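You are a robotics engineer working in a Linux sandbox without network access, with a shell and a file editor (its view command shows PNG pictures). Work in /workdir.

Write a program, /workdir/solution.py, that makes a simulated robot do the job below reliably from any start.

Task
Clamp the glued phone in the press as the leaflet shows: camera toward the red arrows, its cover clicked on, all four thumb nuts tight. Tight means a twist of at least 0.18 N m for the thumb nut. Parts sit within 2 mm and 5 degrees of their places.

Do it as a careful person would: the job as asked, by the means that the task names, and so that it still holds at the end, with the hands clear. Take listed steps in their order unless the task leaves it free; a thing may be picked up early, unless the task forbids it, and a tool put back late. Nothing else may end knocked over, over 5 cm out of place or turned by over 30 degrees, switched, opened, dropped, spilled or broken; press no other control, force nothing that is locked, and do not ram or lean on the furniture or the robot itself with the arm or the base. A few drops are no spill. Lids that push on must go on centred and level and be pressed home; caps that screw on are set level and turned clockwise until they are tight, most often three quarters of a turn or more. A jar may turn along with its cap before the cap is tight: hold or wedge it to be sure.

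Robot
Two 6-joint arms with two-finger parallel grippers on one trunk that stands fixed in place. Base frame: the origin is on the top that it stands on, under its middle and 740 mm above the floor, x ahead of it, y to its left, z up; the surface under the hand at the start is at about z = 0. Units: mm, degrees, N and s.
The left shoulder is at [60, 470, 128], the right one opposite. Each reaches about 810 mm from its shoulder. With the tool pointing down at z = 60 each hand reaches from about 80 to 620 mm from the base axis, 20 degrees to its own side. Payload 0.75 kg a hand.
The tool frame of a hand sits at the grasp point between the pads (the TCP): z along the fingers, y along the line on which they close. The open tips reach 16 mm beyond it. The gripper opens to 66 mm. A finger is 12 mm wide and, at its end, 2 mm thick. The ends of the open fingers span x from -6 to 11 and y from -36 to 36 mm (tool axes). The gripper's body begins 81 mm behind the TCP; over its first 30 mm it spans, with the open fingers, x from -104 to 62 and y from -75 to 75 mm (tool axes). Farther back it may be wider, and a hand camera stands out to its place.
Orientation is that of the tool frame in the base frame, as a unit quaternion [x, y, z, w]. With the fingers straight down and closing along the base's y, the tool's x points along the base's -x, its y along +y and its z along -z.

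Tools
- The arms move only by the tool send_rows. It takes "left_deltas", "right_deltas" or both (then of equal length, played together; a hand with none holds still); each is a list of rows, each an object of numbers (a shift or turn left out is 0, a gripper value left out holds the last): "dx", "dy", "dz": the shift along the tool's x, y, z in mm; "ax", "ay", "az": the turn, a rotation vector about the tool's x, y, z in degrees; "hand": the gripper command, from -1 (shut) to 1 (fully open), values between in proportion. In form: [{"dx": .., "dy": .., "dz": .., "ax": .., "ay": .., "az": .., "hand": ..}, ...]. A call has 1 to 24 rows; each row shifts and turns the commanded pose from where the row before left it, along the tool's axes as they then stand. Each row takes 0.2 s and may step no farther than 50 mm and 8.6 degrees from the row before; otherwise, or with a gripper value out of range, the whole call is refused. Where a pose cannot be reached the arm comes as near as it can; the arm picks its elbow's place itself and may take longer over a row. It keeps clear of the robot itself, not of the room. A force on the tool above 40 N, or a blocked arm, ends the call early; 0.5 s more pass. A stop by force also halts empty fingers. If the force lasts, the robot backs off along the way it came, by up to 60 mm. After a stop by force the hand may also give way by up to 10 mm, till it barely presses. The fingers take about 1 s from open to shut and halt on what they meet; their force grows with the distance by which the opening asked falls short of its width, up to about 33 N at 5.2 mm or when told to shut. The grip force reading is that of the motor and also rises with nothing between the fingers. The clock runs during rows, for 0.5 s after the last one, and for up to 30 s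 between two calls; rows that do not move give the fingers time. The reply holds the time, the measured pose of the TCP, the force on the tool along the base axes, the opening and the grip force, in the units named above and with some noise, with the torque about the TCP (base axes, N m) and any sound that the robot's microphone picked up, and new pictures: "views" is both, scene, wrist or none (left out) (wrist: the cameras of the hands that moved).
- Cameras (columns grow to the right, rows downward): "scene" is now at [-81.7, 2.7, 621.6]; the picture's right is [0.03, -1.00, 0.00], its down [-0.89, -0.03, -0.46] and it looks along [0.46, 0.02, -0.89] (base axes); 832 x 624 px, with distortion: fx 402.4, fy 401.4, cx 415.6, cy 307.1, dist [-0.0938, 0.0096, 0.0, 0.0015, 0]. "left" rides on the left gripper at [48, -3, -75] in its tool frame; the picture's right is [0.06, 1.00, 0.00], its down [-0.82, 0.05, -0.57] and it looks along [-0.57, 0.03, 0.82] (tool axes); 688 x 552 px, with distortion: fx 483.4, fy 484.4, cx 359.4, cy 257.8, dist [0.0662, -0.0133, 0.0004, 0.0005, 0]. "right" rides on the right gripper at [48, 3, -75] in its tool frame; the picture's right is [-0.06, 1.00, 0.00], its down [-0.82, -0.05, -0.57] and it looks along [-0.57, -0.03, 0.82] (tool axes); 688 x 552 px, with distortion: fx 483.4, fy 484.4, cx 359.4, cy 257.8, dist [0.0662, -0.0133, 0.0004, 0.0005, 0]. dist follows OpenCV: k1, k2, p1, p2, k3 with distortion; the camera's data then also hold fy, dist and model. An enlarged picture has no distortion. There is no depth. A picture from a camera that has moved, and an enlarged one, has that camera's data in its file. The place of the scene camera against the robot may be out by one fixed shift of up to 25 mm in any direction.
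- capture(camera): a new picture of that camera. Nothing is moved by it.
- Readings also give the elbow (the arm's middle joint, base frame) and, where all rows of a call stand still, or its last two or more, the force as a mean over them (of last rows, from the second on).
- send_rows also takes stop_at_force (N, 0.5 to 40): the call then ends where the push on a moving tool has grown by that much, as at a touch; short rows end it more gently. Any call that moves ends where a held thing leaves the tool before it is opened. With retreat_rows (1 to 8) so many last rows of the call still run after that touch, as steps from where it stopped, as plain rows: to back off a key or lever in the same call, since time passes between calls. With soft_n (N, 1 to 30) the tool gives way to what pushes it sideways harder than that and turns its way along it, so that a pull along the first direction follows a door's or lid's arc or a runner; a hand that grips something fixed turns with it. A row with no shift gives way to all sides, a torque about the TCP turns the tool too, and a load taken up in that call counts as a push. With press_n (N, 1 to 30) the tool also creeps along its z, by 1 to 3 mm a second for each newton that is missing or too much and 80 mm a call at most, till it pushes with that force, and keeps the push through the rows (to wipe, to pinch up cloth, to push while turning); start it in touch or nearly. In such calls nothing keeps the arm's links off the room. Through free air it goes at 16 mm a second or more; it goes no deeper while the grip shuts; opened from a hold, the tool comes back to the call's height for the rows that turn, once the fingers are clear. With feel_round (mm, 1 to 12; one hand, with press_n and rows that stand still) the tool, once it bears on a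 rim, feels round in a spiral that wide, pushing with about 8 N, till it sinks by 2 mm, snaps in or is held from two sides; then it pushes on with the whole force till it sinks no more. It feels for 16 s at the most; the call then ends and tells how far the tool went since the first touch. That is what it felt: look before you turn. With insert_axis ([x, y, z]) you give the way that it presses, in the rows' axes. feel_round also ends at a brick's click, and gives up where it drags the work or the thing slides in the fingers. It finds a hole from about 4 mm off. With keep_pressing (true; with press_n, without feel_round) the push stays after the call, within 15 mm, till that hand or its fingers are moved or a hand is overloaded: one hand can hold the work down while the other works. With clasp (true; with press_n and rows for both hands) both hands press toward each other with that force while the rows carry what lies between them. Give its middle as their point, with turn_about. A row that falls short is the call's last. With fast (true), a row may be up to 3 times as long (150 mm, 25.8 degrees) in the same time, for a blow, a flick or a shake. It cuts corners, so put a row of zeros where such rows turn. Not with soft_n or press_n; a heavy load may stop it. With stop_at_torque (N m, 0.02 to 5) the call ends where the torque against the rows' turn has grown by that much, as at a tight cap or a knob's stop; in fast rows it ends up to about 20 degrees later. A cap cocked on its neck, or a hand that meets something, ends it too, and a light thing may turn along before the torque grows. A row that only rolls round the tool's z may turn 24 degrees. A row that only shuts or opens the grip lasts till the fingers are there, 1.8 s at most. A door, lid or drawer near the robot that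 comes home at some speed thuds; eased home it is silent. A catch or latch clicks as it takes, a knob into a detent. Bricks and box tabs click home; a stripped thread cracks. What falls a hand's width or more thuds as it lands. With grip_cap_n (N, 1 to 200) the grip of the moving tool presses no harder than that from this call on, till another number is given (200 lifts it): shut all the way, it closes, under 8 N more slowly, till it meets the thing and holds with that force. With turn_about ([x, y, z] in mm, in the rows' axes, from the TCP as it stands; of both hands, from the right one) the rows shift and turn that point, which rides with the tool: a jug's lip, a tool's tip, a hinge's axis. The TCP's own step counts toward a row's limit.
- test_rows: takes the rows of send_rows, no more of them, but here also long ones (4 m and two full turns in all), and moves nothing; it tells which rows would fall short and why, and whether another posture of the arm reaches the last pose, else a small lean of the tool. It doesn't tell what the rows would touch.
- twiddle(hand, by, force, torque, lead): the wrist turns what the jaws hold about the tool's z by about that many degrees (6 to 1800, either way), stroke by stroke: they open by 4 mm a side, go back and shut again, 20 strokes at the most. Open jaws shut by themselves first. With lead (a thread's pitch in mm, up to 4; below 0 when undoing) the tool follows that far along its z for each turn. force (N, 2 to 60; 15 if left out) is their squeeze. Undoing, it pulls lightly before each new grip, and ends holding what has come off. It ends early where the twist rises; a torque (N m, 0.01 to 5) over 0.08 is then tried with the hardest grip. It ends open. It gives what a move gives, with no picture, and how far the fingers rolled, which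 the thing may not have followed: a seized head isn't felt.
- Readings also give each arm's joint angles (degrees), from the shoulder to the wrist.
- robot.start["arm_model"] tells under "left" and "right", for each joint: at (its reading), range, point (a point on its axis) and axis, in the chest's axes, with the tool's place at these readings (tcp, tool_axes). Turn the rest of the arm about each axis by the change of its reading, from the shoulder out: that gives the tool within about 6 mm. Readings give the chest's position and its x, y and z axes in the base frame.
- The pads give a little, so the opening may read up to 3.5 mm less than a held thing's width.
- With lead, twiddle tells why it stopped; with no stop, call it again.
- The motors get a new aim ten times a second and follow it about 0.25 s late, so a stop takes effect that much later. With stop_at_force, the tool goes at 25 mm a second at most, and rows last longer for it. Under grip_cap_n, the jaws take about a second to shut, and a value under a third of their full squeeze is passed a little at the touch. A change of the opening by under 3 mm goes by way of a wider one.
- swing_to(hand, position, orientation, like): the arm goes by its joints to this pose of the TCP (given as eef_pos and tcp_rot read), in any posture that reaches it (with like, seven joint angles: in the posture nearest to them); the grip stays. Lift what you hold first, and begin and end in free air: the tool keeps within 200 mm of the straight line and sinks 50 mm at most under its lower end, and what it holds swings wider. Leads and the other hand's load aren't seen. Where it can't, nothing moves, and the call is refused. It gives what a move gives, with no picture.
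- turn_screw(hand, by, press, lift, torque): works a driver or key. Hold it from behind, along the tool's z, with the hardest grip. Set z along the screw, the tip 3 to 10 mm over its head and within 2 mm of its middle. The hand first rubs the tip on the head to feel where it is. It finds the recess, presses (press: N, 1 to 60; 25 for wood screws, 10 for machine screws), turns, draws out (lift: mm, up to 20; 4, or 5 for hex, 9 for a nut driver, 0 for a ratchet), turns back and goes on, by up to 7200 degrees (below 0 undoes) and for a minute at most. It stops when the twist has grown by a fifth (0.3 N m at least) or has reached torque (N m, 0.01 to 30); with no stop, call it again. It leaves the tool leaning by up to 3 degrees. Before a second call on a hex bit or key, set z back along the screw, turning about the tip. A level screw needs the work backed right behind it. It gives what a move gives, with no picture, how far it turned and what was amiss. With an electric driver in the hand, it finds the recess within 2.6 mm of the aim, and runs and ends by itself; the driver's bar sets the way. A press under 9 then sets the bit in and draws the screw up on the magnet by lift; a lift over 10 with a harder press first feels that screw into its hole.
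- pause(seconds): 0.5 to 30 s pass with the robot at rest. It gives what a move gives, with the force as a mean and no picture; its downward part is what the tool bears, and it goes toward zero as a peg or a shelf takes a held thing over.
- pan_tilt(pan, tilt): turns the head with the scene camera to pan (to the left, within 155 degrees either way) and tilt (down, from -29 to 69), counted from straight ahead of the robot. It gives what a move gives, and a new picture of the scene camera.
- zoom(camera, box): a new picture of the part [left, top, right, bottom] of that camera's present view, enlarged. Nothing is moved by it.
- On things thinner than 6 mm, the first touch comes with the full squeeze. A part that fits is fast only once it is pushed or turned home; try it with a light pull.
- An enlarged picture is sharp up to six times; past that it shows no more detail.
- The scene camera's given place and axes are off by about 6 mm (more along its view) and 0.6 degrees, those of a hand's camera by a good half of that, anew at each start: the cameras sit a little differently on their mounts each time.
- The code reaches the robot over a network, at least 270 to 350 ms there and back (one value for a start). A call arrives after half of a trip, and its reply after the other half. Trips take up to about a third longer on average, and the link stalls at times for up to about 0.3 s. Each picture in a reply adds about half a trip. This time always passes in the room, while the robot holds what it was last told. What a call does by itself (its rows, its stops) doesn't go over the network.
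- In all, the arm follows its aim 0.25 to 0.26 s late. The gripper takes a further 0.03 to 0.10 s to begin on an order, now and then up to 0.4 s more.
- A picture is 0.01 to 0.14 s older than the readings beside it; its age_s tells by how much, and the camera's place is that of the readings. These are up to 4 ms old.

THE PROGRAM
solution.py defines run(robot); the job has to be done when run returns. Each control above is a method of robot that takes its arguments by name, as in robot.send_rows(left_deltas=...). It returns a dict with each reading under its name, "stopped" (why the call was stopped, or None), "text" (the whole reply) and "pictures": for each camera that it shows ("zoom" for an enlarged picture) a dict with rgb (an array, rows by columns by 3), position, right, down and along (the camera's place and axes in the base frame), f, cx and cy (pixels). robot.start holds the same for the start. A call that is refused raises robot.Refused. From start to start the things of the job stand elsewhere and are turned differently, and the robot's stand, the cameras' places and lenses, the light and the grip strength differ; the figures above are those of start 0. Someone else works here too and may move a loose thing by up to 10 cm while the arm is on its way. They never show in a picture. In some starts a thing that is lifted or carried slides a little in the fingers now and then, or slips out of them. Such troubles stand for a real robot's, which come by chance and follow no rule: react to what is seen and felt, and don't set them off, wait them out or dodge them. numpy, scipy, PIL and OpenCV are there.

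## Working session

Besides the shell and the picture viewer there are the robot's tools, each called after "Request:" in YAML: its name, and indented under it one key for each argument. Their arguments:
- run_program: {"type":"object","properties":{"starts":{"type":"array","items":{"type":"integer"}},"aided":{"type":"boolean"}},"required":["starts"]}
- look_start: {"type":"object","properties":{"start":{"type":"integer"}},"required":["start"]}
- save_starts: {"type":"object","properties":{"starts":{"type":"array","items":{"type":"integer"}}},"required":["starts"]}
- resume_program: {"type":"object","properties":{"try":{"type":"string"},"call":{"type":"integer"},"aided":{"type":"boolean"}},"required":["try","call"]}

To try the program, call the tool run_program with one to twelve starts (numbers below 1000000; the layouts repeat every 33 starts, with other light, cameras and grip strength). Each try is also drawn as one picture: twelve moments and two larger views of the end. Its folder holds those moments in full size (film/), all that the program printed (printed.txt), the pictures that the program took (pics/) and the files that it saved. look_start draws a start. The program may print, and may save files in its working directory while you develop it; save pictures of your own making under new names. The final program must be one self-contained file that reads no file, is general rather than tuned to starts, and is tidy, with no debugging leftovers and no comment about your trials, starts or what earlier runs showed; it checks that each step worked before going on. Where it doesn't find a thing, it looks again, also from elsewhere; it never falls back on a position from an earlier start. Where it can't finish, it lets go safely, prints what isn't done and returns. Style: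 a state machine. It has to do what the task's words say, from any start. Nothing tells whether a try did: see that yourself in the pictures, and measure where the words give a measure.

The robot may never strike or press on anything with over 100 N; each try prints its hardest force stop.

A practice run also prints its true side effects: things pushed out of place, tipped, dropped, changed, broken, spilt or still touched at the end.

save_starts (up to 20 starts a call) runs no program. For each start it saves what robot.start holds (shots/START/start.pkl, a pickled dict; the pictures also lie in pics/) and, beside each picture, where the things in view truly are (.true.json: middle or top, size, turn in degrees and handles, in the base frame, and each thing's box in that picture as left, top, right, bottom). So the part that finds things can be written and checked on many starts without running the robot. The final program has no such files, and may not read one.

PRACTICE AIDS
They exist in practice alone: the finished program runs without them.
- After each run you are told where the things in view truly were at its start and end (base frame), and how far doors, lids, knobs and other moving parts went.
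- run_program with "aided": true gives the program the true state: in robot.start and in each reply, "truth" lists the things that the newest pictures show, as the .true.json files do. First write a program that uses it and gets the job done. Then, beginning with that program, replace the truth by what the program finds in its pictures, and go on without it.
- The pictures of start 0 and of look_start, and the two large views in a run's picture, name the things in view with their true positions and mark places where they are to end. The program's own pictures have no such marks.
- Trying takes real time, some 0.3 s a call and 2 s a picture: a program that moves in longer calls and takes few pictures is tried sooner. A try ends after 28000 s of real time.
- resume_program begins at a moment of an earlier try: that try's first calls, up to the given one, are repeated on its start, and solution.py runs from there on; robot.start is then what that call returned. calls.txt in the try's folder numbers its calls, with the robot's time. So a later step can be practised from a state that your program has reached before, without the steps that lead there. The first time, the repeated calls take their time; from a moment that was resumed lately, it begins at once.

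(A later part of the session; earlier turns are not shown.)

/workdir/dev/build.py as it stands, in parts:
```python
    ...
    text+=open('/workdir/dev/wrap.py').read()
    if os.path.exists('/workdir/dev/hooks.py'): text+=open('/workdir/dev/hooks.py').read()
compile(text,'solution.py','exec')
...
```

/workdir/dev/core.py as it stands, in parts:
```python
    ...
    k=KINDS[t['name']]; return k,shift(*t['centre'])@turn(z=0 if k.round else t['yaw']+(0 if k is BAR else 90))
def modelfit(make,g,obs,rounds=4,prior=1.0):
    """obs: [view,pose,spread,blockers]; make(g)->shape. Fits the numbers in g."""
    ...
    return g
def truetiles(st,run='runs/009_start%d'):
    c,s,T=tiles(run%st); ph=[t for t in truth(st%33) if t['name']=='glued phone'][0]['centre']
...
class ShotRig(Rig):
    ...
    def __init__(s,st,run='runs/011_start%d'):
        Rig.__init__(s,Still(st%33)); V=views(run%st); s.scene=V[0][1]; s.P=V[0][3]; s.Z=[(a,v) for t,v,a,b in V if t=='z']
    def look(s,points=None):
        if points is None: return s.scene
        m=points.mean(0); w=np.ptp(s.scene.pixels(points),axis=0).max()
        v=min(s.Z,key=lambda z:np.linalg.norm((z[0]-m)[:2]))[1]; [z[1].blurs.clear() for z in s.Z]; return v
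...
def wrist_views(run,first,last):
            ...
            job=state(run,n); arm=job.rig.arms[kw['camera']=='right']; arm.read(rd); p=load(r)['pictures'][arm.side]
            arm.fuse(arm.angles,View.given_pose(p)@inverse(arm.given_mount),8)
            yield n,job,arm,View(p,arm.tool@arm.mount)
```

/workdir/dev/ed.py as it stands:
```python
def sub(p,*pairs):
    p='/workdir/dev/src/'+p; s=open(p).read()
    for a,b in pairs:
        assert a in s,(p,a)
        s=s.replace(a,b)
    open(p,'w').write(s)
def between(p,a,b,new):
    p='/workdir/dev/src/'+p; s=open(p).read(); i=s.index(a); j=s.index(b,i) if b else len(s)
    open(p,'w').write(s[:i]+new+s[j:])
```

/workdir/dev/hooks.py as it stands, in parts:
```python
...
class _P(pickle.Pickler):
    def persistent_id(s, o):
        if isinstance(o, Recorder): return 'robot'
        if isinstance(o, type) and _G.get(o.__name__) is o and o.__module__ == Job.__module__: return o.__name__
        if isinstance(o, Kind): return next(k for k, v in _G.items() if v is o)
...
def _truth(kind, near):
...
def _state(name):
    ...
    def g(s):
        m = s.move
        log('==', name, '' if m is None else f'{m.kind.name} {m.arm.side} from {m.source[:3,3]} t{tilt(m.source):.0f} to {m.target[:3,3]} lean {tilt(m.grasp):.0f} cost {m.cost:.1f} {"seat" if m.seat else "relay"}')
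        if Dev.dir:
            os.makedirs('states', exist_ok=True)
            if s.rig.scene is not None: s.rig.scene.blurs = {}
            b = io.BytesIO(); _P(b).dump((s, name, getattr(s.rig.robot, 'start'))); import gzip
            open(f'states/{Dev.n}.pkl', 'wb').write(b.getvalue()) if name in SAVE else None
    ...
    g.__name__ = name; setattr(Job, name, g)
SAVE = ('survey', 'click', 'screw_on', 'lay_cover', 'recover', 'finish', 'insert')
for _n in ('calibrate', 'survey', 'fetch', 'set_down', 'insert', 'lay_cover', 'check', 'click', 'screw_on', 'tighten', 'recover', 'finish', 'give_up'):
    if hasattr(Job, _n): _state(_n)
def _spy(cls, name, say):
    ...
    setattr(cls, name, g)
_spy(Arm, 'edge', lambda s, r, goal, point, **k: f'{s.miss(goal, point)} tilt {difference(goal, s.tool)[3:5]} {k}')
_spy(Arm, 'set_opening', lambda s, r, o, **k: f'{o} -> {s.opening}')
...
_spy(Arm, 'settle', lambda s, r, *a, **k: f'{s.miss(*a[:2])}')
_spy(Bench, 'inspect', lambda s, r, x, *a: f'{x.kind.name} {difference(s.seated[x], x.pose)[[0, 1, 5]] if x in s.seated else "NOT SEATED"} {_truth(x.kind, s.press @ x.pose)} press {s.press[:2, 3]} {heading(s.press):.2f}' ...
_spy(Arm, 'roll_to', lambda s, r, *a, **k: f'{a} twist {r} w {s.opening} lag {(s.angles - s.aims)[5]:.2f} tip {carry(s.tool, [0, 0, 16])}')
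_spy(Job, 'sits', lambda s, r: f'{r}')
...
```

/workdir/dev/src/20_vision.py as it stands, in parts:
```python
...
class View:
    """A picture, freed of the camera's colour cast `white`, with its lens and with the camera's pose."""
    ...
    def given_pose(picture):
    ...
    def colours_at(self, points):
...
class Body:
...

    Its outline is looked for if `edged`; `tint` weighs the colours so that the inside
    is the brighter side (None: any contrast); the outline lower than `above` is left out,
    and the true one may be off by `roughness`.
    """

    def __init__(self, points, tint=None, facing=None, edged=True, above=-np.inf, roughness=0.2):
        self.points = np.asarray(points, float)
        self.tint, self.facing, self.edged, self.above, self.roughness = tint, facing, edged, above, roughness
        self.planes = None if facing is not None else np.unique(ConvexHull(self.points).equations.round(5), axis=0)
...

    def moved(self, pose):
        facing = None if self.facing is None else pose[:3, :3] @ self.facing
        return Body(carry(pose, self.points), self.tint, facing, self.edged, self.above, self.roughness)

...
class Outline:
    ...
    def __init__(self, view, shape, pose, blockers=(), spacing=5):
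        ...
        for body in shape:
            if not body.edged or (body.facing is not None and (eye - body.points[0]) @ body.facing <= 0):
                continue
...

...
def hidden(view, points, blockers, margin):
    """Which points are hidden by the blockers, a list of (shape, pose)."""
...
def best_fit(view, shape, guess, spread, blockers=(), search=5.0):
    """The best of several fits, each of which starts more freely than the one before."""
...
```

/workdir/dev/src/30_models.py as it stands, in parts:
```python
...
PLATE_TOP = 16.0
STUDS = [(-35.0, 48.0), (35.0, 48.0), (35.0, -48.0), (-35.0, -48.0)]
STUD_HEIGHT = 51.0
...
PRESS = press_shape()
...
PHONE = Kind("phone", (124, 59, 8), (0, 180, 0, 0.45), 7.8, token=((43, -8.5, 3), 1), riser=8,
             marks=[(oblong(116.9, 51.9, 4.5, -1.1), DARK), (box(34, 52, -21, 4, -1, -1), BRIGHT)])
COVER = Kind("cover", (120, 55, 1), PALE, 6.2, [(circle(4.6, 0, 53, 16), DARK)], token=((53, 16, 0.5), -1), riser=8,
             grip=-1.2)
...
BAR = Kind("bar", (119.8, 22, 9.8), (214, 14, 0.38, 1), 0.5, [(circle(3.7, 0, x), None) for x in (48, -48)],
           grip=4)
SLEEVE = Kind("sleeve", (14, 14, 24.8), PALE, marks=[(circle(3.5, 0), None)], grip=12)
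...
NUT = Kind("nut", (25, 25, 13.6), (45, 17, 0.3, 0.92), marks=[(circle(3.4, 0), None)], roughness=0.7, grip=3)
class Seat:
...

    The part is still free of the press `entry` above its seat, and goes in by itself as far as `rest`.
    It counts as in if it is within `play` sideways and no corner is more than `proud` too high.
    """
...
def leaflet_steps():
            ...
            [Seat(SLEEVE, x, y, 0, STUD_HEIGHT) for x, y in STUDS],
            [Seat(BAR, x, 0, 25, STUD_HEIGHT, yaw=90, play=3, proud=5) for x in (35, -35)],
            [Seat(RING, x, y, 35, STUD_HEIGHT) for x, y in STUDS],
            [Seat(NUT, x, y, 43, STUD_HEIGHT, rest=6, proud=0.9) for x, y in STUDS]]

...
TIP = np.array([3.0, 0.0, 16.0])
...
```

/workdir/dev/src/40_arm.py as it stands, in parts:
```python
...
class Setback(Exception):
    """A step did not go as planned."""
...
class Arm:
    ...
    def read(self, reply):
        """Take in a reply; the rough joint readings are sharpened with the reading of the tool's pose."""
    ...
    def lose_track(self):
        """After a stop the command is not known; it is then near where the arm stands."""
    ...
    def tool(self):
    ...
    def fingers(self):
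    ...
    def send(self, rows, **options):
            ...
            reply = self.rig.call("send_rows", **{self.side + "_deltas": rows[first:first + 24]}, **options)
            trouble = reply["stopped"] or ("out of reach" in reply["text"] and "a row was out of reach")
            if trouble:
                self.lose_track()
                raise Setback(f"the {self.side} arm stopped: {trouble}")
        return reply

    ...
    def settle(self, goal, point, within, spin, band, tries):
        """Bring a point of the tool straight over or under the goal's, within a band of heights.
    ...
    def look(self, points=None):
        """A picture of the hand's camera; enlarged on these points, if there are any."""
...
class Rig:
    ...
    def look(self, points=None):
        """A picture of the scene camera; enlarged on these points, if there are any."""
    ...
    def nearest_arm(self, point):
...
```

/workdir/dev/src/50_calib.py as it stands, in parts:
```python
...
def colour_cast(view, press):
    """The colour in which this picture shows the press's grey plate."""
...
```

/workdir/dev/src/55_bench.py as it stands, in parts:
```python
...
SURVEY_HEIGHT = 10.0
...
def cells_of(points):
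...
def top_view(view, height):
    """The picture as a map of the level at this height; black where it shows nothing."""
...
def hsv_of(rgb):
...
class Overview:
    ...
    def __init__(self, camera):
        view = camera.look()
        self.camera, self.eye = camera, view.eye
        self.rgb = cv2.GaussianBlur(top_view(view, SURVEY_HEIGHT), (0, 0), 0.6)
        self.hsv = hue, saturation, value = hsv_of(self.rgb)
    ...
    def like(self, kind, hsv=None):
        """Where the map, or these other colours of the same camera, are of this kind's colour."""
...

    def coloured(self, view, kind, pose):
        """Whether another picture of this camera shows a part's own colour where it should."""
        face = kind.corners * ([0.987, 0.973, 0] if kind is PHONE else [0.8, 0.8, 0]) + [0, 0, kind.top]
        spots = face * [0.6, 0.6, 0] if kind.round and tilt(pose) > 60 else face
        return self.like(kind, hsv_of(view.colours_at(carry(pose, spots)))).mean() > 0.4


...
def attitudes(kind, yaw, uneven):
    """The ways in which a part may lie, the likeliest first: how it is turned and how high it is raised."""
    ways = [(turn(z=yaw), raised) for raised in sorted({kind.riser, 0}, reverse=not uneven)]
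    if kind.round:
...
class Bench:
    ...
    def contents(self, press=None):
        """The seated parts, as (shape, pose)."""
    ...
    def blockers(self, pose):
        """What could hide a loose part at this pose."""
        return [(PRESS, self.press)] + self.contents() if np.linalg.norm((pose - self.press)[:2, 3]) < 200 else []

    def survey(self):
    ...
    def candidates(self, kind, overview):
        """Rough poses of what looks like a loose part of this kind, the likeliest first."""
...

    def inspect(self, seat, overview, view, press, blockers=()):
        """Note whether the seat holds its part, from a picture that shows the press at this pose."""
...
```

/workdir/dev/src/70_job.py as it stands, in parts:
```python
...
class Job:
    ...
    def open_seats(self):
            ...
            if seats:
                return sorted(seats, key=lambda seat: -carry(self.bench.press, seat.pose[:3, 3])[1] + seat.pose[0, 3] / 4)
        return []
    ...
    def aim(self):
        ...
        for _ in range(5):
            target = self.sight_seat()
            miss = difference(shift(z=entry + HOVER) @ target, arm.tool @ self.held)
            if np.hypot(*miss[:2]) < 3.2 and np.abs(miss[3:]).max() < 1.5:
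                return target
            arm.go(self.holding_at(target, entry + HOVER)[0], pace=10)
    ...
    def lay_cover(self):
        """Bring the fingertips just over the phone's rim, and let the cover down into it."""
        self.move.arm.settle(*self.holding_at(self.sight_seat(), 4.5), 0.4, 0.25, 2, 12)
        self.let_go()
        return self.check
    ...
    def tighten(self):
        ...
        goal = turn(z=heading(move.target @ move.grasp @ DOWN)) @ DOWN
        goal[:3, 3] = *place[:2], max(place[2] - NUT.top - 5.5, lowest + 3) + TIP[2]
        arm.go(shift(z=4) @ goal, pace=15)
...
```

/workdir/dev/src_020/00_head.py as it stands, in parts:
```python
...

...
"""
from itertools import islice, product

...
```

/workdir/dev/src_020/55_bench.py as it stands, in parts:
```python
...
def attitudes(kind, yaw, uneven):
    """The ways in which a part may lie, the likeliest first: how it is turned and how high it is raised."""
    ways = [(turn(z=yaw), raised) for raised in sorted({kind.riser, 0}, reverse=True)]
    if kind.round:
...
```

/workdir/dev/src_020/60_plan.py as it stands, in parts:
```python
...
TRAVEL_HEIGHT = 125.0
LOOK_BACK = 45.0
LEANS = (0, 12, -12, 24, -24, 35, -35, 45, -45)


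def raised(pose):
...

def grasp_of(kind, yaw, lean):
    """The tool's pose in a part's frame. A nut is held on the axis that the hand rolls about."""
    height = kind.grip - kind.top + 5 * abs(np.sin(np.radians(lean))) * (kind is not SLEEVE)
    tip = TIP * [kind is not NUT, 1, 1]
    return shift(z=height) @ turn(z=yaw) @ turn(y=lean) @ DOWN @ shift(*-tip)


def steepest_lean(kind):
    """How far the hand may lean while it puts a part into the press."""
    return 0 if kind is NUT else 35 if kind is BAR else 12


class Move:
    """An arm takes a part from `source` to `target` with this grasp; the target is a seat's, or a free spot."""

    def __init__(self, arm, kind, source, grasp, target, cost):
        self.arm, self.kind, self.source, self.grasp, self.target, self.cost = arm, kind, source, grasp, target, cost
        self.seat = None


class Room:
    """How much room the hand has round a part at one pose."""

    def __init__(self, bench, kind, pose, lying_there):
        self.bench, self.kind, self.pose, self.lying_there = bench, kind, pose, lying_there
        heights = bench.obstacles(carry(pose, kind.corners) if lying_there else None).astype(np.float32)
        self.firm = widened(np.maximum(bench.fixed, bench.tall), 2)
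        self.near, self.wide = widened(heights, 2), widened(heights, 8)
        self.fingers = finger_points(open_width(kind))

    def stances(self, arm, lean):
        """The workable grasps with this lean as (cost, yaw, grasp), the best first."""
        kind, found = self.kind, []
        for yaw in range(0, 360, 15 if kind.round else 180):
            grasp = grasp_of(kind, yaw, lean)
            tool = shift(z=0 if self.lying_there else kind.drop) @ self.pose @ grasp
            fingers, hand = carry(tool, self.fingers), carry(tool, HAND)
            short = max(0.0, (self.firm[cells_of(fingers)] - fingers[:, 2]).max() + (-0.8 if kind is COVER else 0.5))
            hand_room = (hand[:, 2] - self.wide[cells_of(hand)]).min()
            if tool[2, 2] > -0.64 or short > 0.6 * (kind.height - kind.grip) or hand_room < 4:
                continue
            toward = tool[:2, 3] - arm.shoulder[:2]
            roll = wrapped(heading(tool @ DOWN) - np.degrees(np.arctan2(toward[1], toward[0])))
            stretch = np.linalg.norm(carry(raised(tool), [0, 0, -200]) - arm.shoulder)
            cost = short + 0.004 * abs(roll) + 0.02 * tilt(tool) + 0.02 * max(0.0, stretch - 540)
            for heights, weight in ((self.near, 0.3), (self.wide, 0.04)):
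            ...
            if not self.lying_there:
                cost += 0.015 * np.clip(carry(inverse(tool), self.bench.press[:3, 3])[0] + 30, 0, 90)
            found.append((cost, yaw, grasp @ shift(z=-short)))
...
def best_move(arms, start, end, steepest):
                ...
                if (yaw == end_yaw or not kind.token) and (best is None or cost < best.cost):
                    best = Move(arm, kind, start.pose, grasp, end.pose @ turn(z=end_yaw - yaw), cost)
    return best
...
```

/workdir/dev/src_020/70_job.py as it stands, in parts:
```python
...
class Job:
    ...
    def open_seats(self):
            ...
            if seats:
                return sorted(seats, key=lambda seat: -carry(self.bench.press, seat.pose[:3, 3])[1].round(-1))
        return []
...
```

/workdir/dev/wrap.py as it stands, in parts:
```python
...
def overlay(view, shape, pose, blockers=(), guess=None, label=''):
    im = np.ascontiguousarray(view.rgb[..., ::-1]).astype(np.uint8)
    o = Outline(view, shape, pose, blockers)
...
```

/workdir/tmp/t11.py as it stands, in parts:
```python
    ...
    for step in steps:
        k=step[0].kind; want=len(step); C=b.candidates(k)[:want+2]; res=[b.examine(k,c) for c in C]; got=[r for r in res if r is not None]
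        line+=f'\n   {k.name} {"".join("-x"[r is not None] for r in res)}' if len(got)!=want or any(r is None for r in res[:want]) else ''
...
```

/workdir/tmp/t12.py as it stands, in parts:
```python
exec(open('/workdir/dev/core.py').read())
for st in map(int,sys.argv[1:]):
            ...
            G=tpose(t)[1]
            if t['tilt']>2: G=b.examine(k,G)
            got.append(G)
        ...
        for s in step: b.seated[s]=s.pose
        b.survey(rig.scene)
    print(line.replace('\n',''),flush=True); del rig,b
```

```bash
cd /workdir && python3 - <<'E'
exec(open('/workdir/dev/ed.py').read())
sub('70_job.py',
("key=lambda seat: -carry(self.bench.press, seat.pose[:3, 3])[1] + seat.pose[0, 3] / 4)","key=lambda seat: -carry(self.bench.press, seat.pose[:3, 3])[1].round(-1))"),
("place[2] - NUT.top - 5.5","place[2] - NUT.top - 5"))
sub('20_vision.py',
('''    Its outline is looked for if `edged`; `tint` weighs the colours so that the inside
    is the brighter side (None: any contrast); the outline lower than `above` is left out,
    and the true one may be off by `roughness`.
''','''    `tint` weighs the colours so that the inside of its outline is the brighter side (None: any contrast).
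    The outline lower than `above` is left out, and the true one may be off by `roughness`.
'''),
("facing=None, edged=True, above","facing=None, above"),
("self.tint, self.facing, self.edged, self.above, self.roughness = tint, facing, edged, above, roughness","self.tint, self.facing, self.above, self.roughness = tint, facing, above, roughness"),
("self.tint, facing, self.edged, self.above","self.tint, facing, self.above"),
("if not body.edged or (body.facing is not None and (eye - body.points[0]) @ body.facing <= 0):","if body.facing is not None and (eye - body.points[0]) @ body.facing <= 0:"))
sub('30_models.py',
("STUDS = [(-35.0, 48.0), (35.0, 48.0), (35.0, -48.0), (-35.0, -48.0)]","STUDS = [(-35.0, 48.0), (35.0, -48.0), (35.0, 48.0), (-35.0, -48.0)]"),
("           grip=4)","           grip=5.5)"),
('''    The part is still free of the press `entry` above its seat, and goes in by itself as far as `rest`.
    It counts as in if it is within `play` sideways and no corner is more than `proud` too high.''',
'''    The part is still free of the press `entry` above its seat, and is let go `rest` above it.
    It counts as in if it is then within `play` sideways and no corner is more than `proud` too high.'''),
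("yaw=90, play=3, proud=5)","yaw=90, rest=3, play=3, proud=3)"),
("rest=6, proud=0.9)","rest=5.5, play=1.5, proud=5)"))
sub('40_arm.py',
('''            trouble = reply["stopped"] or ("out of reach" in reply["text"] and "a row was out of reach")
            if trouble:
                self.lose_track()
                raise Setback(f"the {self.side} arm stopped: {trouble}")
''','''            stop = reply["stopped"] or ("out of reach" in reply["text"] and "a row was out of reach")
            if stop:
                self.lose_track()
                if "stop_at_torque" in options and "torque" in stop:
                    break
                raise Setback(f"the {self.side} arm stopped: {stop}")
'''))
sub('55_bench.py',
('''        view = camera.look()
        self.camera, self.eye = camera, view.eye
        self.rgb = cv2.GaussianBlur(top_view(view, SURVEY_HEIGHT), (0, 0), 0.6)''',
'''        self.camera, self.view = camera, camera.look()
        self.eye = self.view.eye
        self.rgb = cv2.GaussianBlur(top_view(self.view, SURVEY_HEIGHT), (0, 0), 0.6)'''),
('''        """What could hide a loose part at this pose."""
        return [(PRESS, self.press)] + self.contents() if np.linalg.norm((pose - self.press)[:2, 3]) < 200 else []
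''','''        """What else could hide a part at this pose."""
        others = [(shape, place) for shape, place in self.contents() if np.linalg.norm((place - pose)[:3, 3]) > 1]
        return [(PRESS, self.press)] + others if np.linalg.norm((pose - self.press)[:2, 3]) < 200 else []

    def on_stud(self, pose):
        return np.linalg.norm(carry(inverse(self.press), pose[:3, 3])[:2] - STUDS, axis=1).min() < 4
'''))
between('55_bench.py','    def inspect(',None,'''    def locate(self, seat, overview, view, press, blockers=(), search=4):
        """The pose, in the press's frame, of the part at this seat; None if it is not made out.

        The picture shows the press at the given pose. A nut may stand anywhere along its thread.
        """
        kind = seat.kind
        others = [(other.kind.shape, press @ pose) for other, pose in self.seated.items() if other is not seat]
        guess, spread = press @ seat.pose, [2, 2, 0, 0, 0, 2]
        if kind is NUT:
            guess, spread = shift(z=seat.rest / 2) @ guess, [0.3, 0.3, 4, 0, 0, 0]
        pose, share = best_fit(view, kind.shape, guess, spread, [*blockers, (PRESS, press), *others], search)
        if share > (0.6 if kind.round else 0.75) and overview.coloured(view, kind, pose, others):
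            return inverse(press) @ pose
        return None

    def inspect(self, seat, overview, view, press, blockers=()):
        """Note, and tell, whether the seat holds its part."""
        self.seated.pop(seat, None)
        pose = self.locate(seat, overview, view, press, blockers)
        if pose is not None:
            miss = np.abs(difference(pose, seat.pose))
            if np.hypot(*miss[:2]) < min(1.7, seat.play + 0.2) and miss[2] < 10 and (seat.kind.round or miss[5] < 3):
                self.seated[seat] = pose
        return seat in self.seated

    def strayed(self, seat, view):
        """Measure a seated part anew in a picture of the scene camera; tells whether it has left its place."""
        pose = self.locate(seat, self.overview, view, self.press, search=10)
        if pose is None:
            return False
        self.seated[seat] = pose
        return self.offset(seat) > seat.play + 0.3 or abs(heading(inverse(seat.pose) @ pose)) > 3

    def offset(self, seat):
        return np.linalg.norm((self.seated[seat] - seat.pose)[:2, 3])
''')
sub('55_bench.py',
('''    def coloured(self, view, kind, pose):
        """Whether another picture of this camera shows a part's own colour where it should."""''',
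'''    def coloured(self, view, kind, pose, blockers=()):
        """Whether a picture of this camera shows a part's own colour where it should."""'''),
('''        spots = face * [0.6, 0.6, 0] if kind.round and tilt(pose) > 60 else face
        return self.like(kind, hsv_of(view.colours_at(carry(pose, spots)))).mean() > 0.4
''','''        spots = carry(pose, face * [0.6, 0.6, 0] if kind.round and tilt(pose) > 60 else face)
        seen = ~hidden(view, spots, blockers, 0)
        return self.like(kind, hsv_of(view.colours_at(spots)))[seen].sum() >= 0.4 * seen.sum()
'''))
between('60_plan.py','def grasp_of(','class Room:','''def grasp_of(kind, yaw, lean):
    """The tool's pose in a part's frame."""
    height = kind.grip - kind.top + 5 * abs(np.sin(np.radians(lean))) * (kind is not SLEEVE)
    return shift(z=height) @ turn(z=yaw) @ turn(y=lean) @ DOWN @ shift(*-TIP)


def grasp_yaws(kind):
    return range(0, 360, 15 if kind.round else 180)


def steepest_lean(kind):
    """How far the hand may lean while it puts a part into the press."""
    return 35 if kind is BAR else 12


def roll_of(arm, tool):
    """How far the hand is turned from the way in which its arm points."""
    toward = tool[:2, 3] - arm.shoulder[:2]
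    return abs(wrapped(heading(tool @ DOWN) - np.degrees(np.arctan2(toward[1], toward[0]))))


@dataclass
class Move:
    """An arm takes a part from `source` to `target`, which is a seat's pose or a free spot.

    The grasp has this yaw and lean on the part. A `captive` part is held by the press and must not be lifted.
    """

    arm: Arm
    kind: Kind
    source: np.ndarray
    target: np.ndarray
    grasp: np.ndarray
    yaw: float
    lean: float = 0.0
    cost: float = 0.0
    seat: Seat = None
    captive: bool = False


''')
sub('00_head.py',("from itertools","from dataclasses import dataclass\nfrom itertools"))
sub('60_plan.py',
("for yaw in range(0, 360, 15 if kind.round else 180):","for yaw in grasp_yaws(kind):"),
('''            short = max(0.0, (self.firm[cells_of(fingers)] - fingers[:, 2]).max() + (-0.8 if kind is COVER else 0.5))
''','''            sunk = (self.firm[cells_of(fingers)] - fingers[:, 2]).max()
            short = -PINCH if kind is COVER and self.lying_there and 0 < sunk < 3 else max(0.0, sunk + 0.5)
'''),
('''            toward = tool[:2, 3] - arm.shoulder[:2]
            roll = wrapped(heading(tool @ DOWN) - np.degrees(np.arctan2(toward[1], toward[0])))
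''',''),
("cost = short + 0.004 * abs(roll) + 0.02 * tilt(tool) + 0.02 * max(0.0, stretch - 540)",
 "cost = abs(short) + 0.004 * roll_of(arm, tool) + 0.02 * tilt(tool) + 0.02 * max(0.0, stretch - 540)\n            cost += 3 * sum(np.abs(tool - failed).sum() < 6 and np.abs(tool - failed)[:3, :3].max() < 0.4\n                            for failed in self.bench.misgrasps)"),
("LOOK_BACK = 45.0\n","LOOK_BACK = 45.0\n# How far into the ground the fingertips are sent to pinch up the cover where it lies flat.\nPINCH = 2.5\n"),
("best = Move(arm, kind, start.pose, grasp, end.pose @ turn(z=end_yaw - yaw), cost)","best = Move(arm, kind, start.pose, end.pose @ turn(z=end_yaw - yaw), grasp, yaw, lean, cost)"))
open('/workdir/dev/src/60_plan.py','a').write('''

def way_back(bench, move):
    """Where the held part can be put down again: where it lay, or a free spot if that was on the press."""
    if np.linalg.norm((move.source - bench.press)[:2, 3]) < 110:
        for spot in islice(free_spots(bench, move.kind, move.source[:2, 3]), 12):
            for _, yaw, _ in Room(bench, move.kind, spot, False).stances(move.arm, move.lean):
                return spot @ turn(z=yaw - move.yaw)
    return move.source


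def move_in_place(bench, seat):
    """A move by which the nearest arm takes hold of a seated part."""
    kind, source, target = seat.kind, bench.press @ bench.seated[seat], bench.press @ seat.pose
    arm = bench.rig.nearest_arm(target[:3, 3])
    yaw = min(grasp_yaws(kind), key=lambda yaw: roll_of(arm, target @ grasp_of(kind, yaw, 0)))
    return Move(arm, kind, source, target, grasp_of(kind, yaw, 0), yaw, seat=seat, captive=True)
''')
E
grep -n "short" dev/src/60_plan.py
```

```text
78:            short = -PINCH if kind is COVER and self.lying_there and 0 < sunk < 3 else max(0.0, sunk + 0.5)
80:            if tool[2, 2] > -0.64 or short > 0.6 * (kind.height - kind.grip) or hand_room < 4:
83:            cost = abs(short) + 0.004 * roll_of(arm, tool) + 0.02 * tilt(tool) + 0.02 * max(0.0, stretch - 540)
87:                cost += weight * max(0.0, (heights[cells_of(fingers)] - fingers[:, 2] - short).max())
90:            found.append((cost, yaw, grasp @ shift(z=-short)))
```

```bash
cd /workdir && python3 - <<'E'
exec(open('/workdir/dev/ed.py').read())
sub('60_plan.py',
("""            cost += 3 * sum(np.abs(tool - failed).sum() < 6 and np.abs(tool - failed)[:3, :3].max() < 0.4
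                            for failed in self.bench.misgrasps)""",
"""            cost += 3 * sum((np.abs(difference(tool, failed)) < [6] * 3 + [20] * 3).all() for failed in bench.misgrasps)"""),
("kind, found = self.kind, []","bench, kind, found = self.bench, self.kind, []"),
("self.bench.press[:3, 3])[0]","bench.press[:3, 3])[0]"))
sub('70_job.py',
("        self.move.arm.settle(*self.holding_at(self.sight_seat(), 4.5), 0.4, 0.25, 2, 12)\n",
 "        target = self.sight_seat()\n        height = 2.7 - carry(inverse(self.held), TIP)[2]\n        self.move.arm.settle(*self.holding_at(target, height), 0.4, 0.25, 2, 12)\n"))
s=open('dev/hooks.py').read()
s=s.replace("SAVE = ('survey', 'click', 'screw_on', 'lay_cover', 'recover', 'finish', 'insert')","SAVE = ('survey', 'click', 'tighten', 'recover', 'finish', 'insert')")
s=s.replace("('calibrate', 'survey', 'fetch', 'set_down', 'insert', 'lay_cover', 'check', 'click', 'screw_on', 'tighten', 'recover', 'finish', 'give_up')","('calibrate', 'survey', 'search', 'fetch', 'set_down', 'insert', 'lay_cover', 'check', 'click', 'straighten', 'tighten', 'recover', 'finish', 'give_up')")
s=s.replace("difference(s.seated[x], x.pose)[[0, 1, 5]]","difference(s.seated[x], x.pose)[[0, 1, 2, 5]]")
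s=s.replace("""f'{a} twist {r} w {s.opening} lag {(s.angles - s.aims)[5]:.2f} tip {carry(s.tool, [0, 0, 16])}')""","""f'{a[0]:.0f} at {s.rolled:.0f} twist {r} w {s.opening} tip-in-press {_tip(s)} {_truth(NUT, s.tool)}')""")
s=s.replace("_spy(Arm, 'edge'","def _tip(arm): return carry(inverse(Dev.job.bench.press) @ arm.tool, [0, 0, 16])\n_spy(Bench, 'strayed', lambda s, r, x, v: f'{r} {difference(s.seated[x], x.pose)[[0, 1, 5]]} {_truth(x.kind, s.press @ x.pose)} {_truth(PHONE, s.press)}')\n_spy(Arm, 'edge'",1)
s=s.replace("        m = s.move\n","        m = s.move; Dev.job = s\n")
s=s.replace("            if s.rig.scene is not None: s.rig.scene.blurs = {}\n","            if s.rig.scene is not None: s.rig.scene.blurs = {}\n")
s=s.replace("        if isinstance(o, Recorder): return 'robot'\n","        if isinstance(o, Recorder): return 'robot'\n")
open('dev/hooks.py','w').write(s)
s=open('dev/core.py').read()
i=s.index('def modelfit'); j=s.index('def truetiles'); s=s[:i]+s[j:]
s=s.replace("            arm.fuse(arm.angles,View.given_pose(p)@inverse(arm.given_mount),8)\n","")
open('dev/core.py','w').write(s)
s=open('tmp/t11.py').read()
s=s.replace("b.candidates(k)","b.candidates(k,b.overview)").replace("b.examine(k,c)","b.examine(k,c,b.overview)")
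open('tmp/t11.py','w').write(s)
s=open('tmp/t12.py').read()
s=s.replace("b.examine(k,G)","b.examine(k,G,b.overview)").replace("b.survey(rig.scene)","b.survey()")
open('tmp/t12.py','w').write(s)
E
du -sh runs; df -h /workdir | tail -1; du -sh runs/020_start0/*; python3 dev/build.py dev; (python3 tmp/t11.py 4 5 7 10 11 12 > tmp/o1.txt 2>&1 &  python3 tmp/t11.py 15 18 19 21 24 28 > tmp/o2.txt 2>&1; wait); cat tmp/o1.txt tmp/o2.txt
```

```text
5.3G	runs
/dev/vda        252G  6.9G   75G   9% /
1.6M	runs/020_start0/calls.pkl
12K	runs/020_start0/calls.txt
4.9M	runs/020_start0/dbg
2.7M	runs/020_start0/film
1.1M	runs/020_start0/film.png
44K	runs/020_start0/log.txt
79M	runs/020_start0/pics
4.0K	runs/020_start0/printed.txt
84K	runs/020_start0/solution.py
703M	runs/020_start0/states
1950 lines
4
   phone at [407.00 117.00  18.00] err [ 5.03  1.62 -6.23] tilt 2/0 yaw -0.3
   sleeve xx-xx- 30
5
   phone at [407.00 167.00  18.00] err [ 4.17  2.28 -5.40] tilt 2/0 yaw -0.6 25
7 24
10
   phone at [407.00 167.00  18.00] err [ 0.56  0.60 -2.74] tilt 2/0 yaw 0.5
   nut at [ 188.00 -274.00   10.00] err [-1.23  0.12  1.51] tilt 26/41 yaw 0.0 26
11
   phone -x-
   nut at [286.00 -89.00  13.00] err [-0.07 -0.37  0.27] tilt 0/4 yaw 0.0 26
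12
   phone at [407.00 217.00  18.00] err [ 1.25  1.26 -3.75] tilt 2/0 yaw 0.5 32
15
   phone at [407.00 167.00  18.00] err [ 1.05  0.78 -3.21] tilt 2/0 yaw 0.5 26
18
   bar at [ 464.00 -147.00   11.00] err [-1.86  0.60  1.63] tilt 2/0 yaw -1.6 24
19
   phone at [407.00 167.00  18.00] err [ 0.70  0.63 -2.90] tilt 2/0 yaw 0.4 27
21 26
24
   green pad 
   phone at [407.00 167.00  18.00] err [ 4.22  2.26 -5.41] tilt 2/0 yaw -0.6
   sleeve at [175.00 -22.00   7.00] err [-2.62  0.22  6.19] tilt 89/90 yaw 0.0
   bar ---- 28
28
   phone at [407.00 167.00  18.00] err [ 0.97  0.73 -3.35] tilt 2/0 yaw 0.5
   sleeve xx-xxx 30
```

```bash
cd /workdir && sed -n '/^class Bench/,/def look_at_press/p' dev/src_020/55_bench.py | grep -v '^\s*$' | sed -n '1,32p;62,140p'
```

```text
class Bench:
    """The press with what is seated in it, the loose parts, and the heights of all that a hand could meet."""
    def __init__(self, rig, press):
        self.rig, self.press = rig, press
        self.seated, self.risers = {}, []
        view = rig.look()
        plate = view.sample(view.pixels(carry(press, circle(30, 0)))[None])[0]
        self.white = np.median(plate, 0) / np.median(plate, 0).mean()
        self.mat = fit(view, MAT, press @ shift(24, 0, MAT_TOP - PLATE_TOP), [20, 20, 0, 0, 0, 2], search=40, slack=5)[0]
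        self.survey(view)
    def colours(self, rgb):
        return np.moveaxis(cv2.cvtColor((rgb / self.white).astype(np.float32), cv2.COLOR_RGB2HSV), -1, 0)
    def like(self, kind, hsv):
        hue, play, least, most = kind.colour
        alike = (np.abs(wrapped(hsv[0] - hue)) <= play) & (hsv[1] >= least) & (hsv[1] <= most)
        return alike & (hsv[2] > (0.85 if play == 180 else 0.3) * self.table_brightness)
    def shadow(self, points, margin):
        """The cells that these points' hull covers in the survey."""
        eye = self.rig.scene.pose[:3, 3]
        return footprint(eye + (points - eye) * ((SURVEY_HEIGHT - eye[2]) / (points[:, 2:] - eye[2])), margin)
    def contents(self, press=None):
        """The seated parts, as (shape, pose)."""
        return [(seat.kind.shape, (self.press if press is None else press) @ pose) for seat, pose in self.seated.items()]
    def blockers(self, pose):
        """What could hide a loose part at this pose."""
        return [(PRESS, self.press)] + self.contents() if np.linalg.norm((pose - self.press)[:2, 3]) < 200 else []
    def survey(self, view):
        self.hsv = hue, saturation, value = self.colours(cv2.GaussianBlur(top_view(view, SURVEY_HEIGHT), (0, 0), 0.6))
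        table = (np.abs(hue - 156) < 14) & (saturation > 0.22) & (saturation < 0.56)
        self.table_brightness = np.median(value[table])
        on_mat = footprint(carry(self.mat, MAT[0].points))
        mat = widened(on_mat.astype(np.uint8), 8) & (saturation < 0.42) & (value < 0.9 * self.table_brightness)
            corners = blob[:, ::-1] * CELL + MAP_CORNER
            sides = [side for side in zip(corners, np.roll(corners, 1, 0)) if np.linalg.norm(side[0] - side[1]) > 150]
            if sides:
                ends = sorted(min(sides, key=lambda side: side[0][0] + side[1][0]), key=lambda end: end[1])
                along = (ends[1] - ends[0]) / np.linalg.norm(ends[1] - ends[0])
                behind, aside = np.moveaxis((MAP_POINTS - ends[0]) @ [[along[1], along[0]], [-along[0], along[1]]], -1, 0)
                under = (behind > -2) & (aside > -8) & (aside < np.linalg.norm(ends[1] - ends[0]) + 4)
                tall = np.maximum(tall, under * (5 + np.maximum(behind, 0) / np.tan(np.radians(LEAFLET_LEAN))))
        return tall.astype(np.float32)
    def obstacles(self, without=None):
        """The heights of all low things, but for the one whose corners are given."""
        clutter = self.clutter if without is None else self.clutter & ~self.shadow(without, 6)
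        return np.maximum(np.maximum(self.fixed, self.tall), clutter * (self.ground + CLUTTER_HEIGHT))
    def candidates(self, kind):
        """Rough poses of what looks like a loose part of this kind, the likeliest first."""
        alike = (self.like(kind, self.hsv) & (self.tall == 0)).astype(np.float32)
        pale = kind.colour[1] == 180
        doubles = [body.points for body in PRESS if pale or (kind is RING and body.tint is RED)]
        doubles += [carry(pose, kind.corners) for seat, pose in self.seated.items() if seat.kind is kind]
        for points in doubles:
            alike[self.shadow(carry(self.press, points), 3)] = 0
        radius = np.hypot(kind.length, kind.width) / 2 + 20
        def grown(by):
            return circle(kind.width / 2 + by, 0) if kind.round else oblong(kind.length + 2 * by, kind.width + 2 * by, 1, 0)
        yaws = [0] if kind.round else range(0, 180, 6)
        scores = []
        for yaw in yaws:
            if kind is PHONE:
                inner, outer = stencil([grown(1)], yaw, radius, grown(-4)), stencil([grown(-7)], yaw, radius)
            else:
                inner, outer = stencil([grown(0)], yaw, radius), stencil([grown(14)], yaw, radius, grown(8))
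            scores.append(cv2.filter2D(alike, -1, inner - outer))
        score, found = np.max(scores, 0), []
        while score.max() > 0.22 and len(found) < 8:
            cell = np.unravel_index(np.argmax(score), MAP_CELLS)
            found.append(shift(*MAP_POINTS[cell], SURVEY_HEIGHT) @ turn(z=yaws[np.argmax([s[cell] for s in scores])]))
            score[footprint(carry(found[-1], grown(0.3 * kind.width + 5)))] = 0
        return found
    def resting(self, kind, pose, raised=0):
        """The pose, slid along the scene camera's line of sight till the part rests on the ground."""
        sight = pose[:3, 3] - self.rig.scene.pose[:3, 3]
        for _ in range(2):
            points = carry(pose, kind.corners)
            floors = self.ground[cells_of(points)]
            lowest = np.argmin(points[:, 2])
            floor = floors[lowest] if 3 < tilt(pose) < 80 else np.percentile(floors, 60)
            pose = shift(*((floor + raised - points[lowest, 2]) * sight / sight[2])) @ pose
        return pose
    def examine(self, kind, rough):
        """The exact pose of a loose part near this rough one, from an enlarged picture; None if it is none."""
        half = np.array([kind.length, kind.width]) / 2 + (22 if kind.round else 12)
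        view = self.rig.look(carry(rough, box(-half[0], half[0], -half[1], half[1], -10, 20)))
        blockers = self.blockers(rough)
        uneven = bool(np.ptp(self.obstacles(carry(rough, kind.corners))[footprint(carry(rough, kind.corners), 6)]) > 1)
        best, best_share = None, 0.58
        for attitude, raised in attitudes(kind, heading(rough), uneven):
            pose = shift(*rough[:3, 3]) @ attitude
            if pose[:3, 2] @ (view.pose[:3, 3] - pose[:3, 3]) < 0:
                pose = pose @ turn(y=180)
            free = 8 if tilt(pose) > 1 or (uneven and not raised) else 0
            turns = [free, free, 8]
            pose, share = fit(view, kind.shape, self.resting(kind, pose, raised), [8, 8, 0, *turns], blockers, 9, 3)
            pose = self.resting(kind, self.right_way_round(view, kind, pose), raised)
            pose, share = fit(view, kind.shape, pose, [2, 2, 0.5, *turns], blockers, slack=1)
            share -= 0.002 * tilt(pose)
            if share > best_share + (0.02 if best is None else 0.06) and self.coloured(view, kind, pose):
                best, best_share = pose, share
            if best_share > 0.8:
                break
        return None if best is None else self.tidied(kind, best)
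    def coloured(self, view, kind, pose):
        """Whether the picture shows the part's own colour where it should."""
        face = kind.corners * ([0.987, 0.973, 0] if kind is PHONE else [0.8, 0.8, 0]) + [0, 0, kind.top]
        spots = face * [0.6, 0.6, 0] if kind.round and tilt(pose) > 60 else face
        return self.like(kind, self.colours(view.sample(view.pixels(carry(pose, spots))[None]))).mean() > 0.4
    @staticmethod
    def right_way_round(view, kind, pose):
        if kind.token is None:
            return pose
```

```bash
cd /workdir && python3 - <<'E'
exec(open('/workdir/dev/ed.py').read())
sub('55_bench.py',
("for raised in sorted({kind.riser, 0}, reverse=not uneven)]","for raised in sorted({kind.riser, 0}, reverse=True)]"),
("            if best_share > 0.8:\n","            if best_share > 0.8 and not raised:\n"))
s=open('dev/core.py').read()
s=s.replace("s.Z=[(a,v) for t,v,a,b in V if t=='z']\n","s.Z=[(a,v) for t,v,a,b in V if t=='z']\n        w=colour_cast(s.scene,s.P)\n        for t,v,a,b in V: v.rgb/=w\n")
open('dev/core.py','w').write(s)
E
(python3 tmp/t11.py 4 5 7 10 11 12 > tmp/o1.txt 2>&1 &  python3 tmp/t11.py 15 18 19 21 24 28 > tmp/o2.txt 2>&1; wait); cat tmp/o1.txt tmp/o2.txt; python3 tmp/t11.py 28 11 24 18 >/dev/null
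```

```text
4
   sleeve xx-xx- 42
5 31
7
   phone --x 31
10
   nut at [ 188.00 -274.00   10.00] err [-1.21  0.14  1.55] tilt 26/41 yaw 0.0 30
11
   phone -x-
   nut at [286.00 -89.00  13.00] err [-0.08 -0.35  0.29] tilt 0/4 yaw 0.0 22
12 36
15
   sleeve xxxxx- 31
18
   bar at [ 464.00 -147.00   11.00] err [-1.88  0.61  1.66] tilt 2/0 yaw -1.6 30
19 36
21 34
24
   phone -x-
   sleeve xxx-x- 31
28 23
```

View /workdir/tmp/a.jpg

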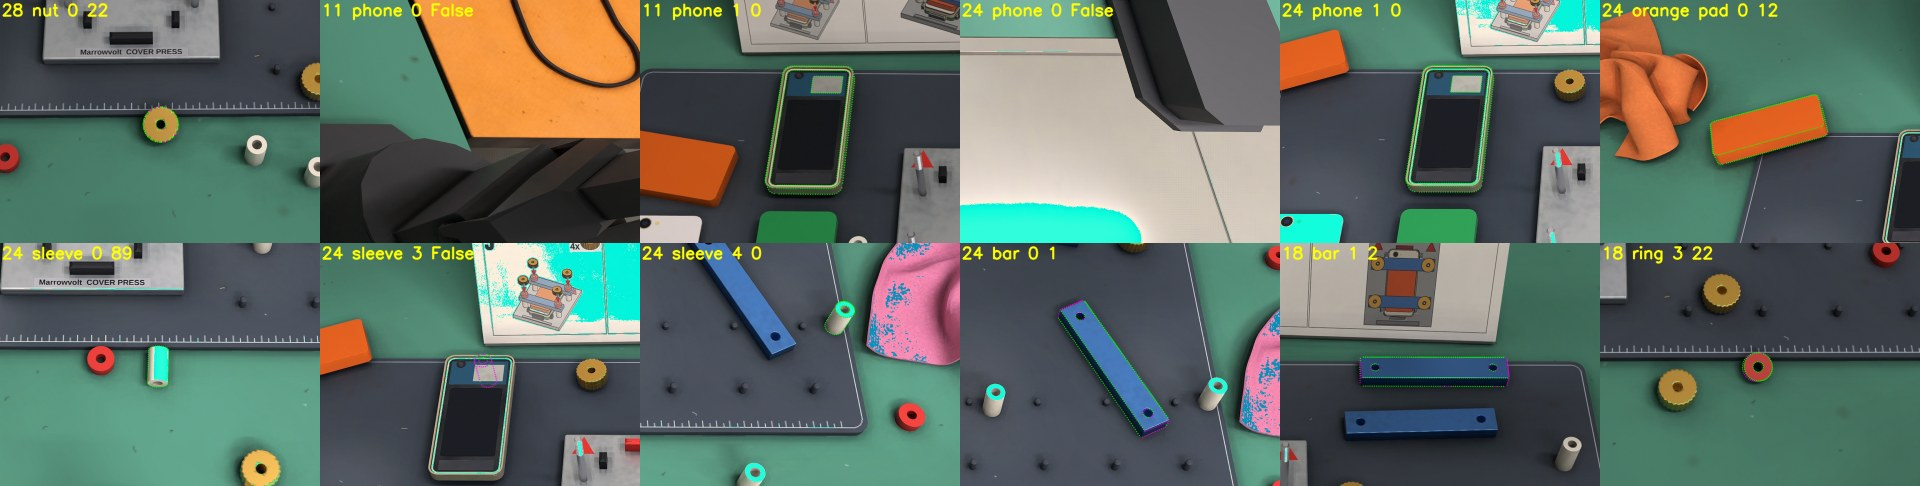

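```bash
cd /workdir && sed -i 's/im = np.ascontiguousarray(view.rgb\[..., ::-1\]).astype(np.uint8)/im = np.ascontiguousarray(view.rgb[..., ::-1].clip(0, 255)).astype(np.uint8)/' dev/wrap.py && (python3 tmp/t12.py 4 5 7 10 11 12 > tmp/o1.txt 2>&1 &  python3 tmp/t12.py 15 18 19 21 24 28 > tmp/o2.txt 2>&1; wait); cat tmp/o1.txt tmp/o2.txt; python3 tmp/t11.py 15 4 7 >/dev/null
```

```text
4 press y -25.0  green pad: l c2.0 l0;  phone: l c1.9 l0;  cover: l c1.9 l0;  orange pad: l c2.4 l0;  sleeve: r c2.5 l0; r c3.8 l12; r c3.3 l12; rR[140 -20] c4.0 l35 (2s);  bar: r c1.4 l0; r c0.8 l0;  ring: lR[140 -20] c0.8 l0 t21; l c1.9 l12; r c0.3 l0; r c0.1 l0;  nut: r c1.0 l0; rR[130 -10] c4.1 l35;
5 press y 25.0  green pad: l c1.1 l0;  phone: l c1.1 l0;  cover: l c1.1 l0;  orange pad: l c1.1 l0;  sleeve: l c1.6 l0; l c3.6 l12; rR[160 100] c7.9 l45 t89 (25s); rR[150   0] c2.9 l24 (2s);  bar: r c2.7 l12; r c1.5 l0;  ring: l c2.3 l12; rR[150   0] c1.5 l0; r c0.6 l0; r c0.2 l0;  nut: l c0.6 l0; rR[140   0] c0.0 l0;
7 press y 25.0  green pad: l c1.1 l0;  phone: l c1.1 l0;  cover: l c1.1 l0;  orange pad: l c1.0 l0 t5;  sleeve: l c3.5 l12; rR[160   0] c0.0 l0; r c2.2 l0; r c1.6 l0;  bar: r c2.7 l12; r c1.5 l0;  ring: l c2.0 l12; rR[150   0] c2.0 l12; r c0.9 l0; r c0.1 l0;  nut: l c0.0 l0; l c2.1 l12;
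10 press y 25.0  green pad: l c1.1 l0;  phone: l c1.1 l0;  cover: l c1.1 l0;  orange pad: l c1.2 l0 t10;  sleeve: l c1.6 l0; l c3.2 l0; r c2.2 l0; r c1.6 l0;  bar: r c8.9 l12; r c1.5 l0;  ring: l c0.1 l0; l c3.5 l12; r c0.9 l0; r c1.1 l0;  nut: r c3.0 l12; rR[150   0] c0.6 l0 t26;
11 press y 25.0  green pad: l c1.1 l0;  phone: l c1.1 l0;  cover: l c1.1 l0;  orange pad: l c5.2 l0;  sleeve: l c1.6 l0; l c1.6 l0; r c2.2 l0; r c1.6 l0;  bar: r c2.7 l12; r c1.5 l0;  ring: l c0.7 l0; l c1.2 l0; r c1.7 l12; r c0.1 l0;  nut: r c3.7 l12; l c2.4 l12;
12 press y 75.0  green pad: l c0.9 l0;  phone: l c0.9 l0;  cover: l c0.9 l0;  orange pad: l c0.9 l0 t9;  sleeve: l c1.6 l0; rR[160   0] c2.2 l12; r c3.4 l12; r c2.4 l0;  bar: r c4.0 l24; r c2.8 l12;  ring: l c0.3 l0; rR[150   0] c1.1 l0; rR[150   0] c1.0 l0 t24; r c0.8 l0;  nut: l c1.5 l0; rR[150  10] c0.1 l0;
15 press y 25.0  green pad: l c1.1 l0;  phone: l c1.1 l0;  cover: l c1.1 l0;  orange pad: l c1.3 l0 t10;  sleeve: l c3.8 l12; rR[120 -80] c6.7 l45 t89 (13s); r c2.2 l0; r c1.6 l0;  bar: r c2.7 l12; r c1.5 l0;  ring: l c1.8 l12; l c0.4 l0; r c0.7 l0; r c0.1 l0;  nut: l c0.2 l0; rR[150  20] c0.0 l0;
18 press y 25.0  green pad: l c1.1 l0;  phone: l c1.1 l0;  cover: l c1.1 l0;  orange pad: l c1.2 l0;  sleeve: l c1.7 l0; l c1.7 l0; r c2.9 l12; r c1.6 l0;  bar: r c2.7 l12; r c1.8 l0;  ring: l c2.2 l12; rR[150   0] c1.1 l0 t25; r c0.8 l0; r c0.3 l0;  nut: r c2.8 l12; rR[150   0] c0.0 l0;
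19 press y 25.0  green pad: l c1.1 l0;  phone: l c1.1 l0;  cover: l c1.1 l0;  orange pad: l c1.0 l0;  sleeve: l c1.8 l0; l c2.3 l0; r c2.2 l0; r c2.1 l0;  bar: r c2.7 l12; r c1.5 l0;  ring: l c0.9 l0; rR[150  10] c1.8 l12; r c0.6 l0; r c1.7 l12;  nut: l c1.5 l12; rR[150  10] c0.1 l0;
21 press y 75.0  green pad: l c0.9 l0;  phone: l c0.9 l0;  cover: l c0.9 l0;  orange pad: l c1.0 l0;  sleeve: l c1.6 l0; rR[160 -30] c0.3 l0; r c3.4 l12; rR[160 -30] c2.9 l24 (2s);  bar: r c5.4 l24; r c2.9 l12;  ring: l c0.1 l0; lR[150 -40] c1.9 l12 t31; r c1.9 l12; r c0.9 l0;  nut: rR[150 -40] c0.8 l0; rR[150 -40] c0.0 l0;
24 press y 25.0  green pad: l c1.1 l0;  phone: l c1.1 l0;  cover: l c1.1 l0;  orange pad: l c1.6 l0 t12;  sleeve: NONE[175.00 -22.00] l c5.0 l12; r c2.2 l0; r c1.7 l0;  bar: r c2.6 l12; r c1.4 l0;  ring: l c1.7 l0; l c2.2 l12; r c1.7 l12; r c0.1 l0;  nut: l c1.2 l0; l c1.2 l0;
28 press y 25.0  green pad: l c1.1 l0;  phone: l c1.1 l0;  cover: l c1.1 l0;  orange pad: l c1.0 l0;  sleeve: l c2.4 l0; l c3.6 l12; r c2.2 l0; r c1.6 l0;  bar: r c2.7 l12; r c1.5 l0;  ring: l c0.1 l0; rR[130 -10] c1.3 l0; r c0.6 l0; r c1.7 l12;  nut: rR[130 -20] c0.6 l0 t22; rR[130 -20] c0.0 l0;
```

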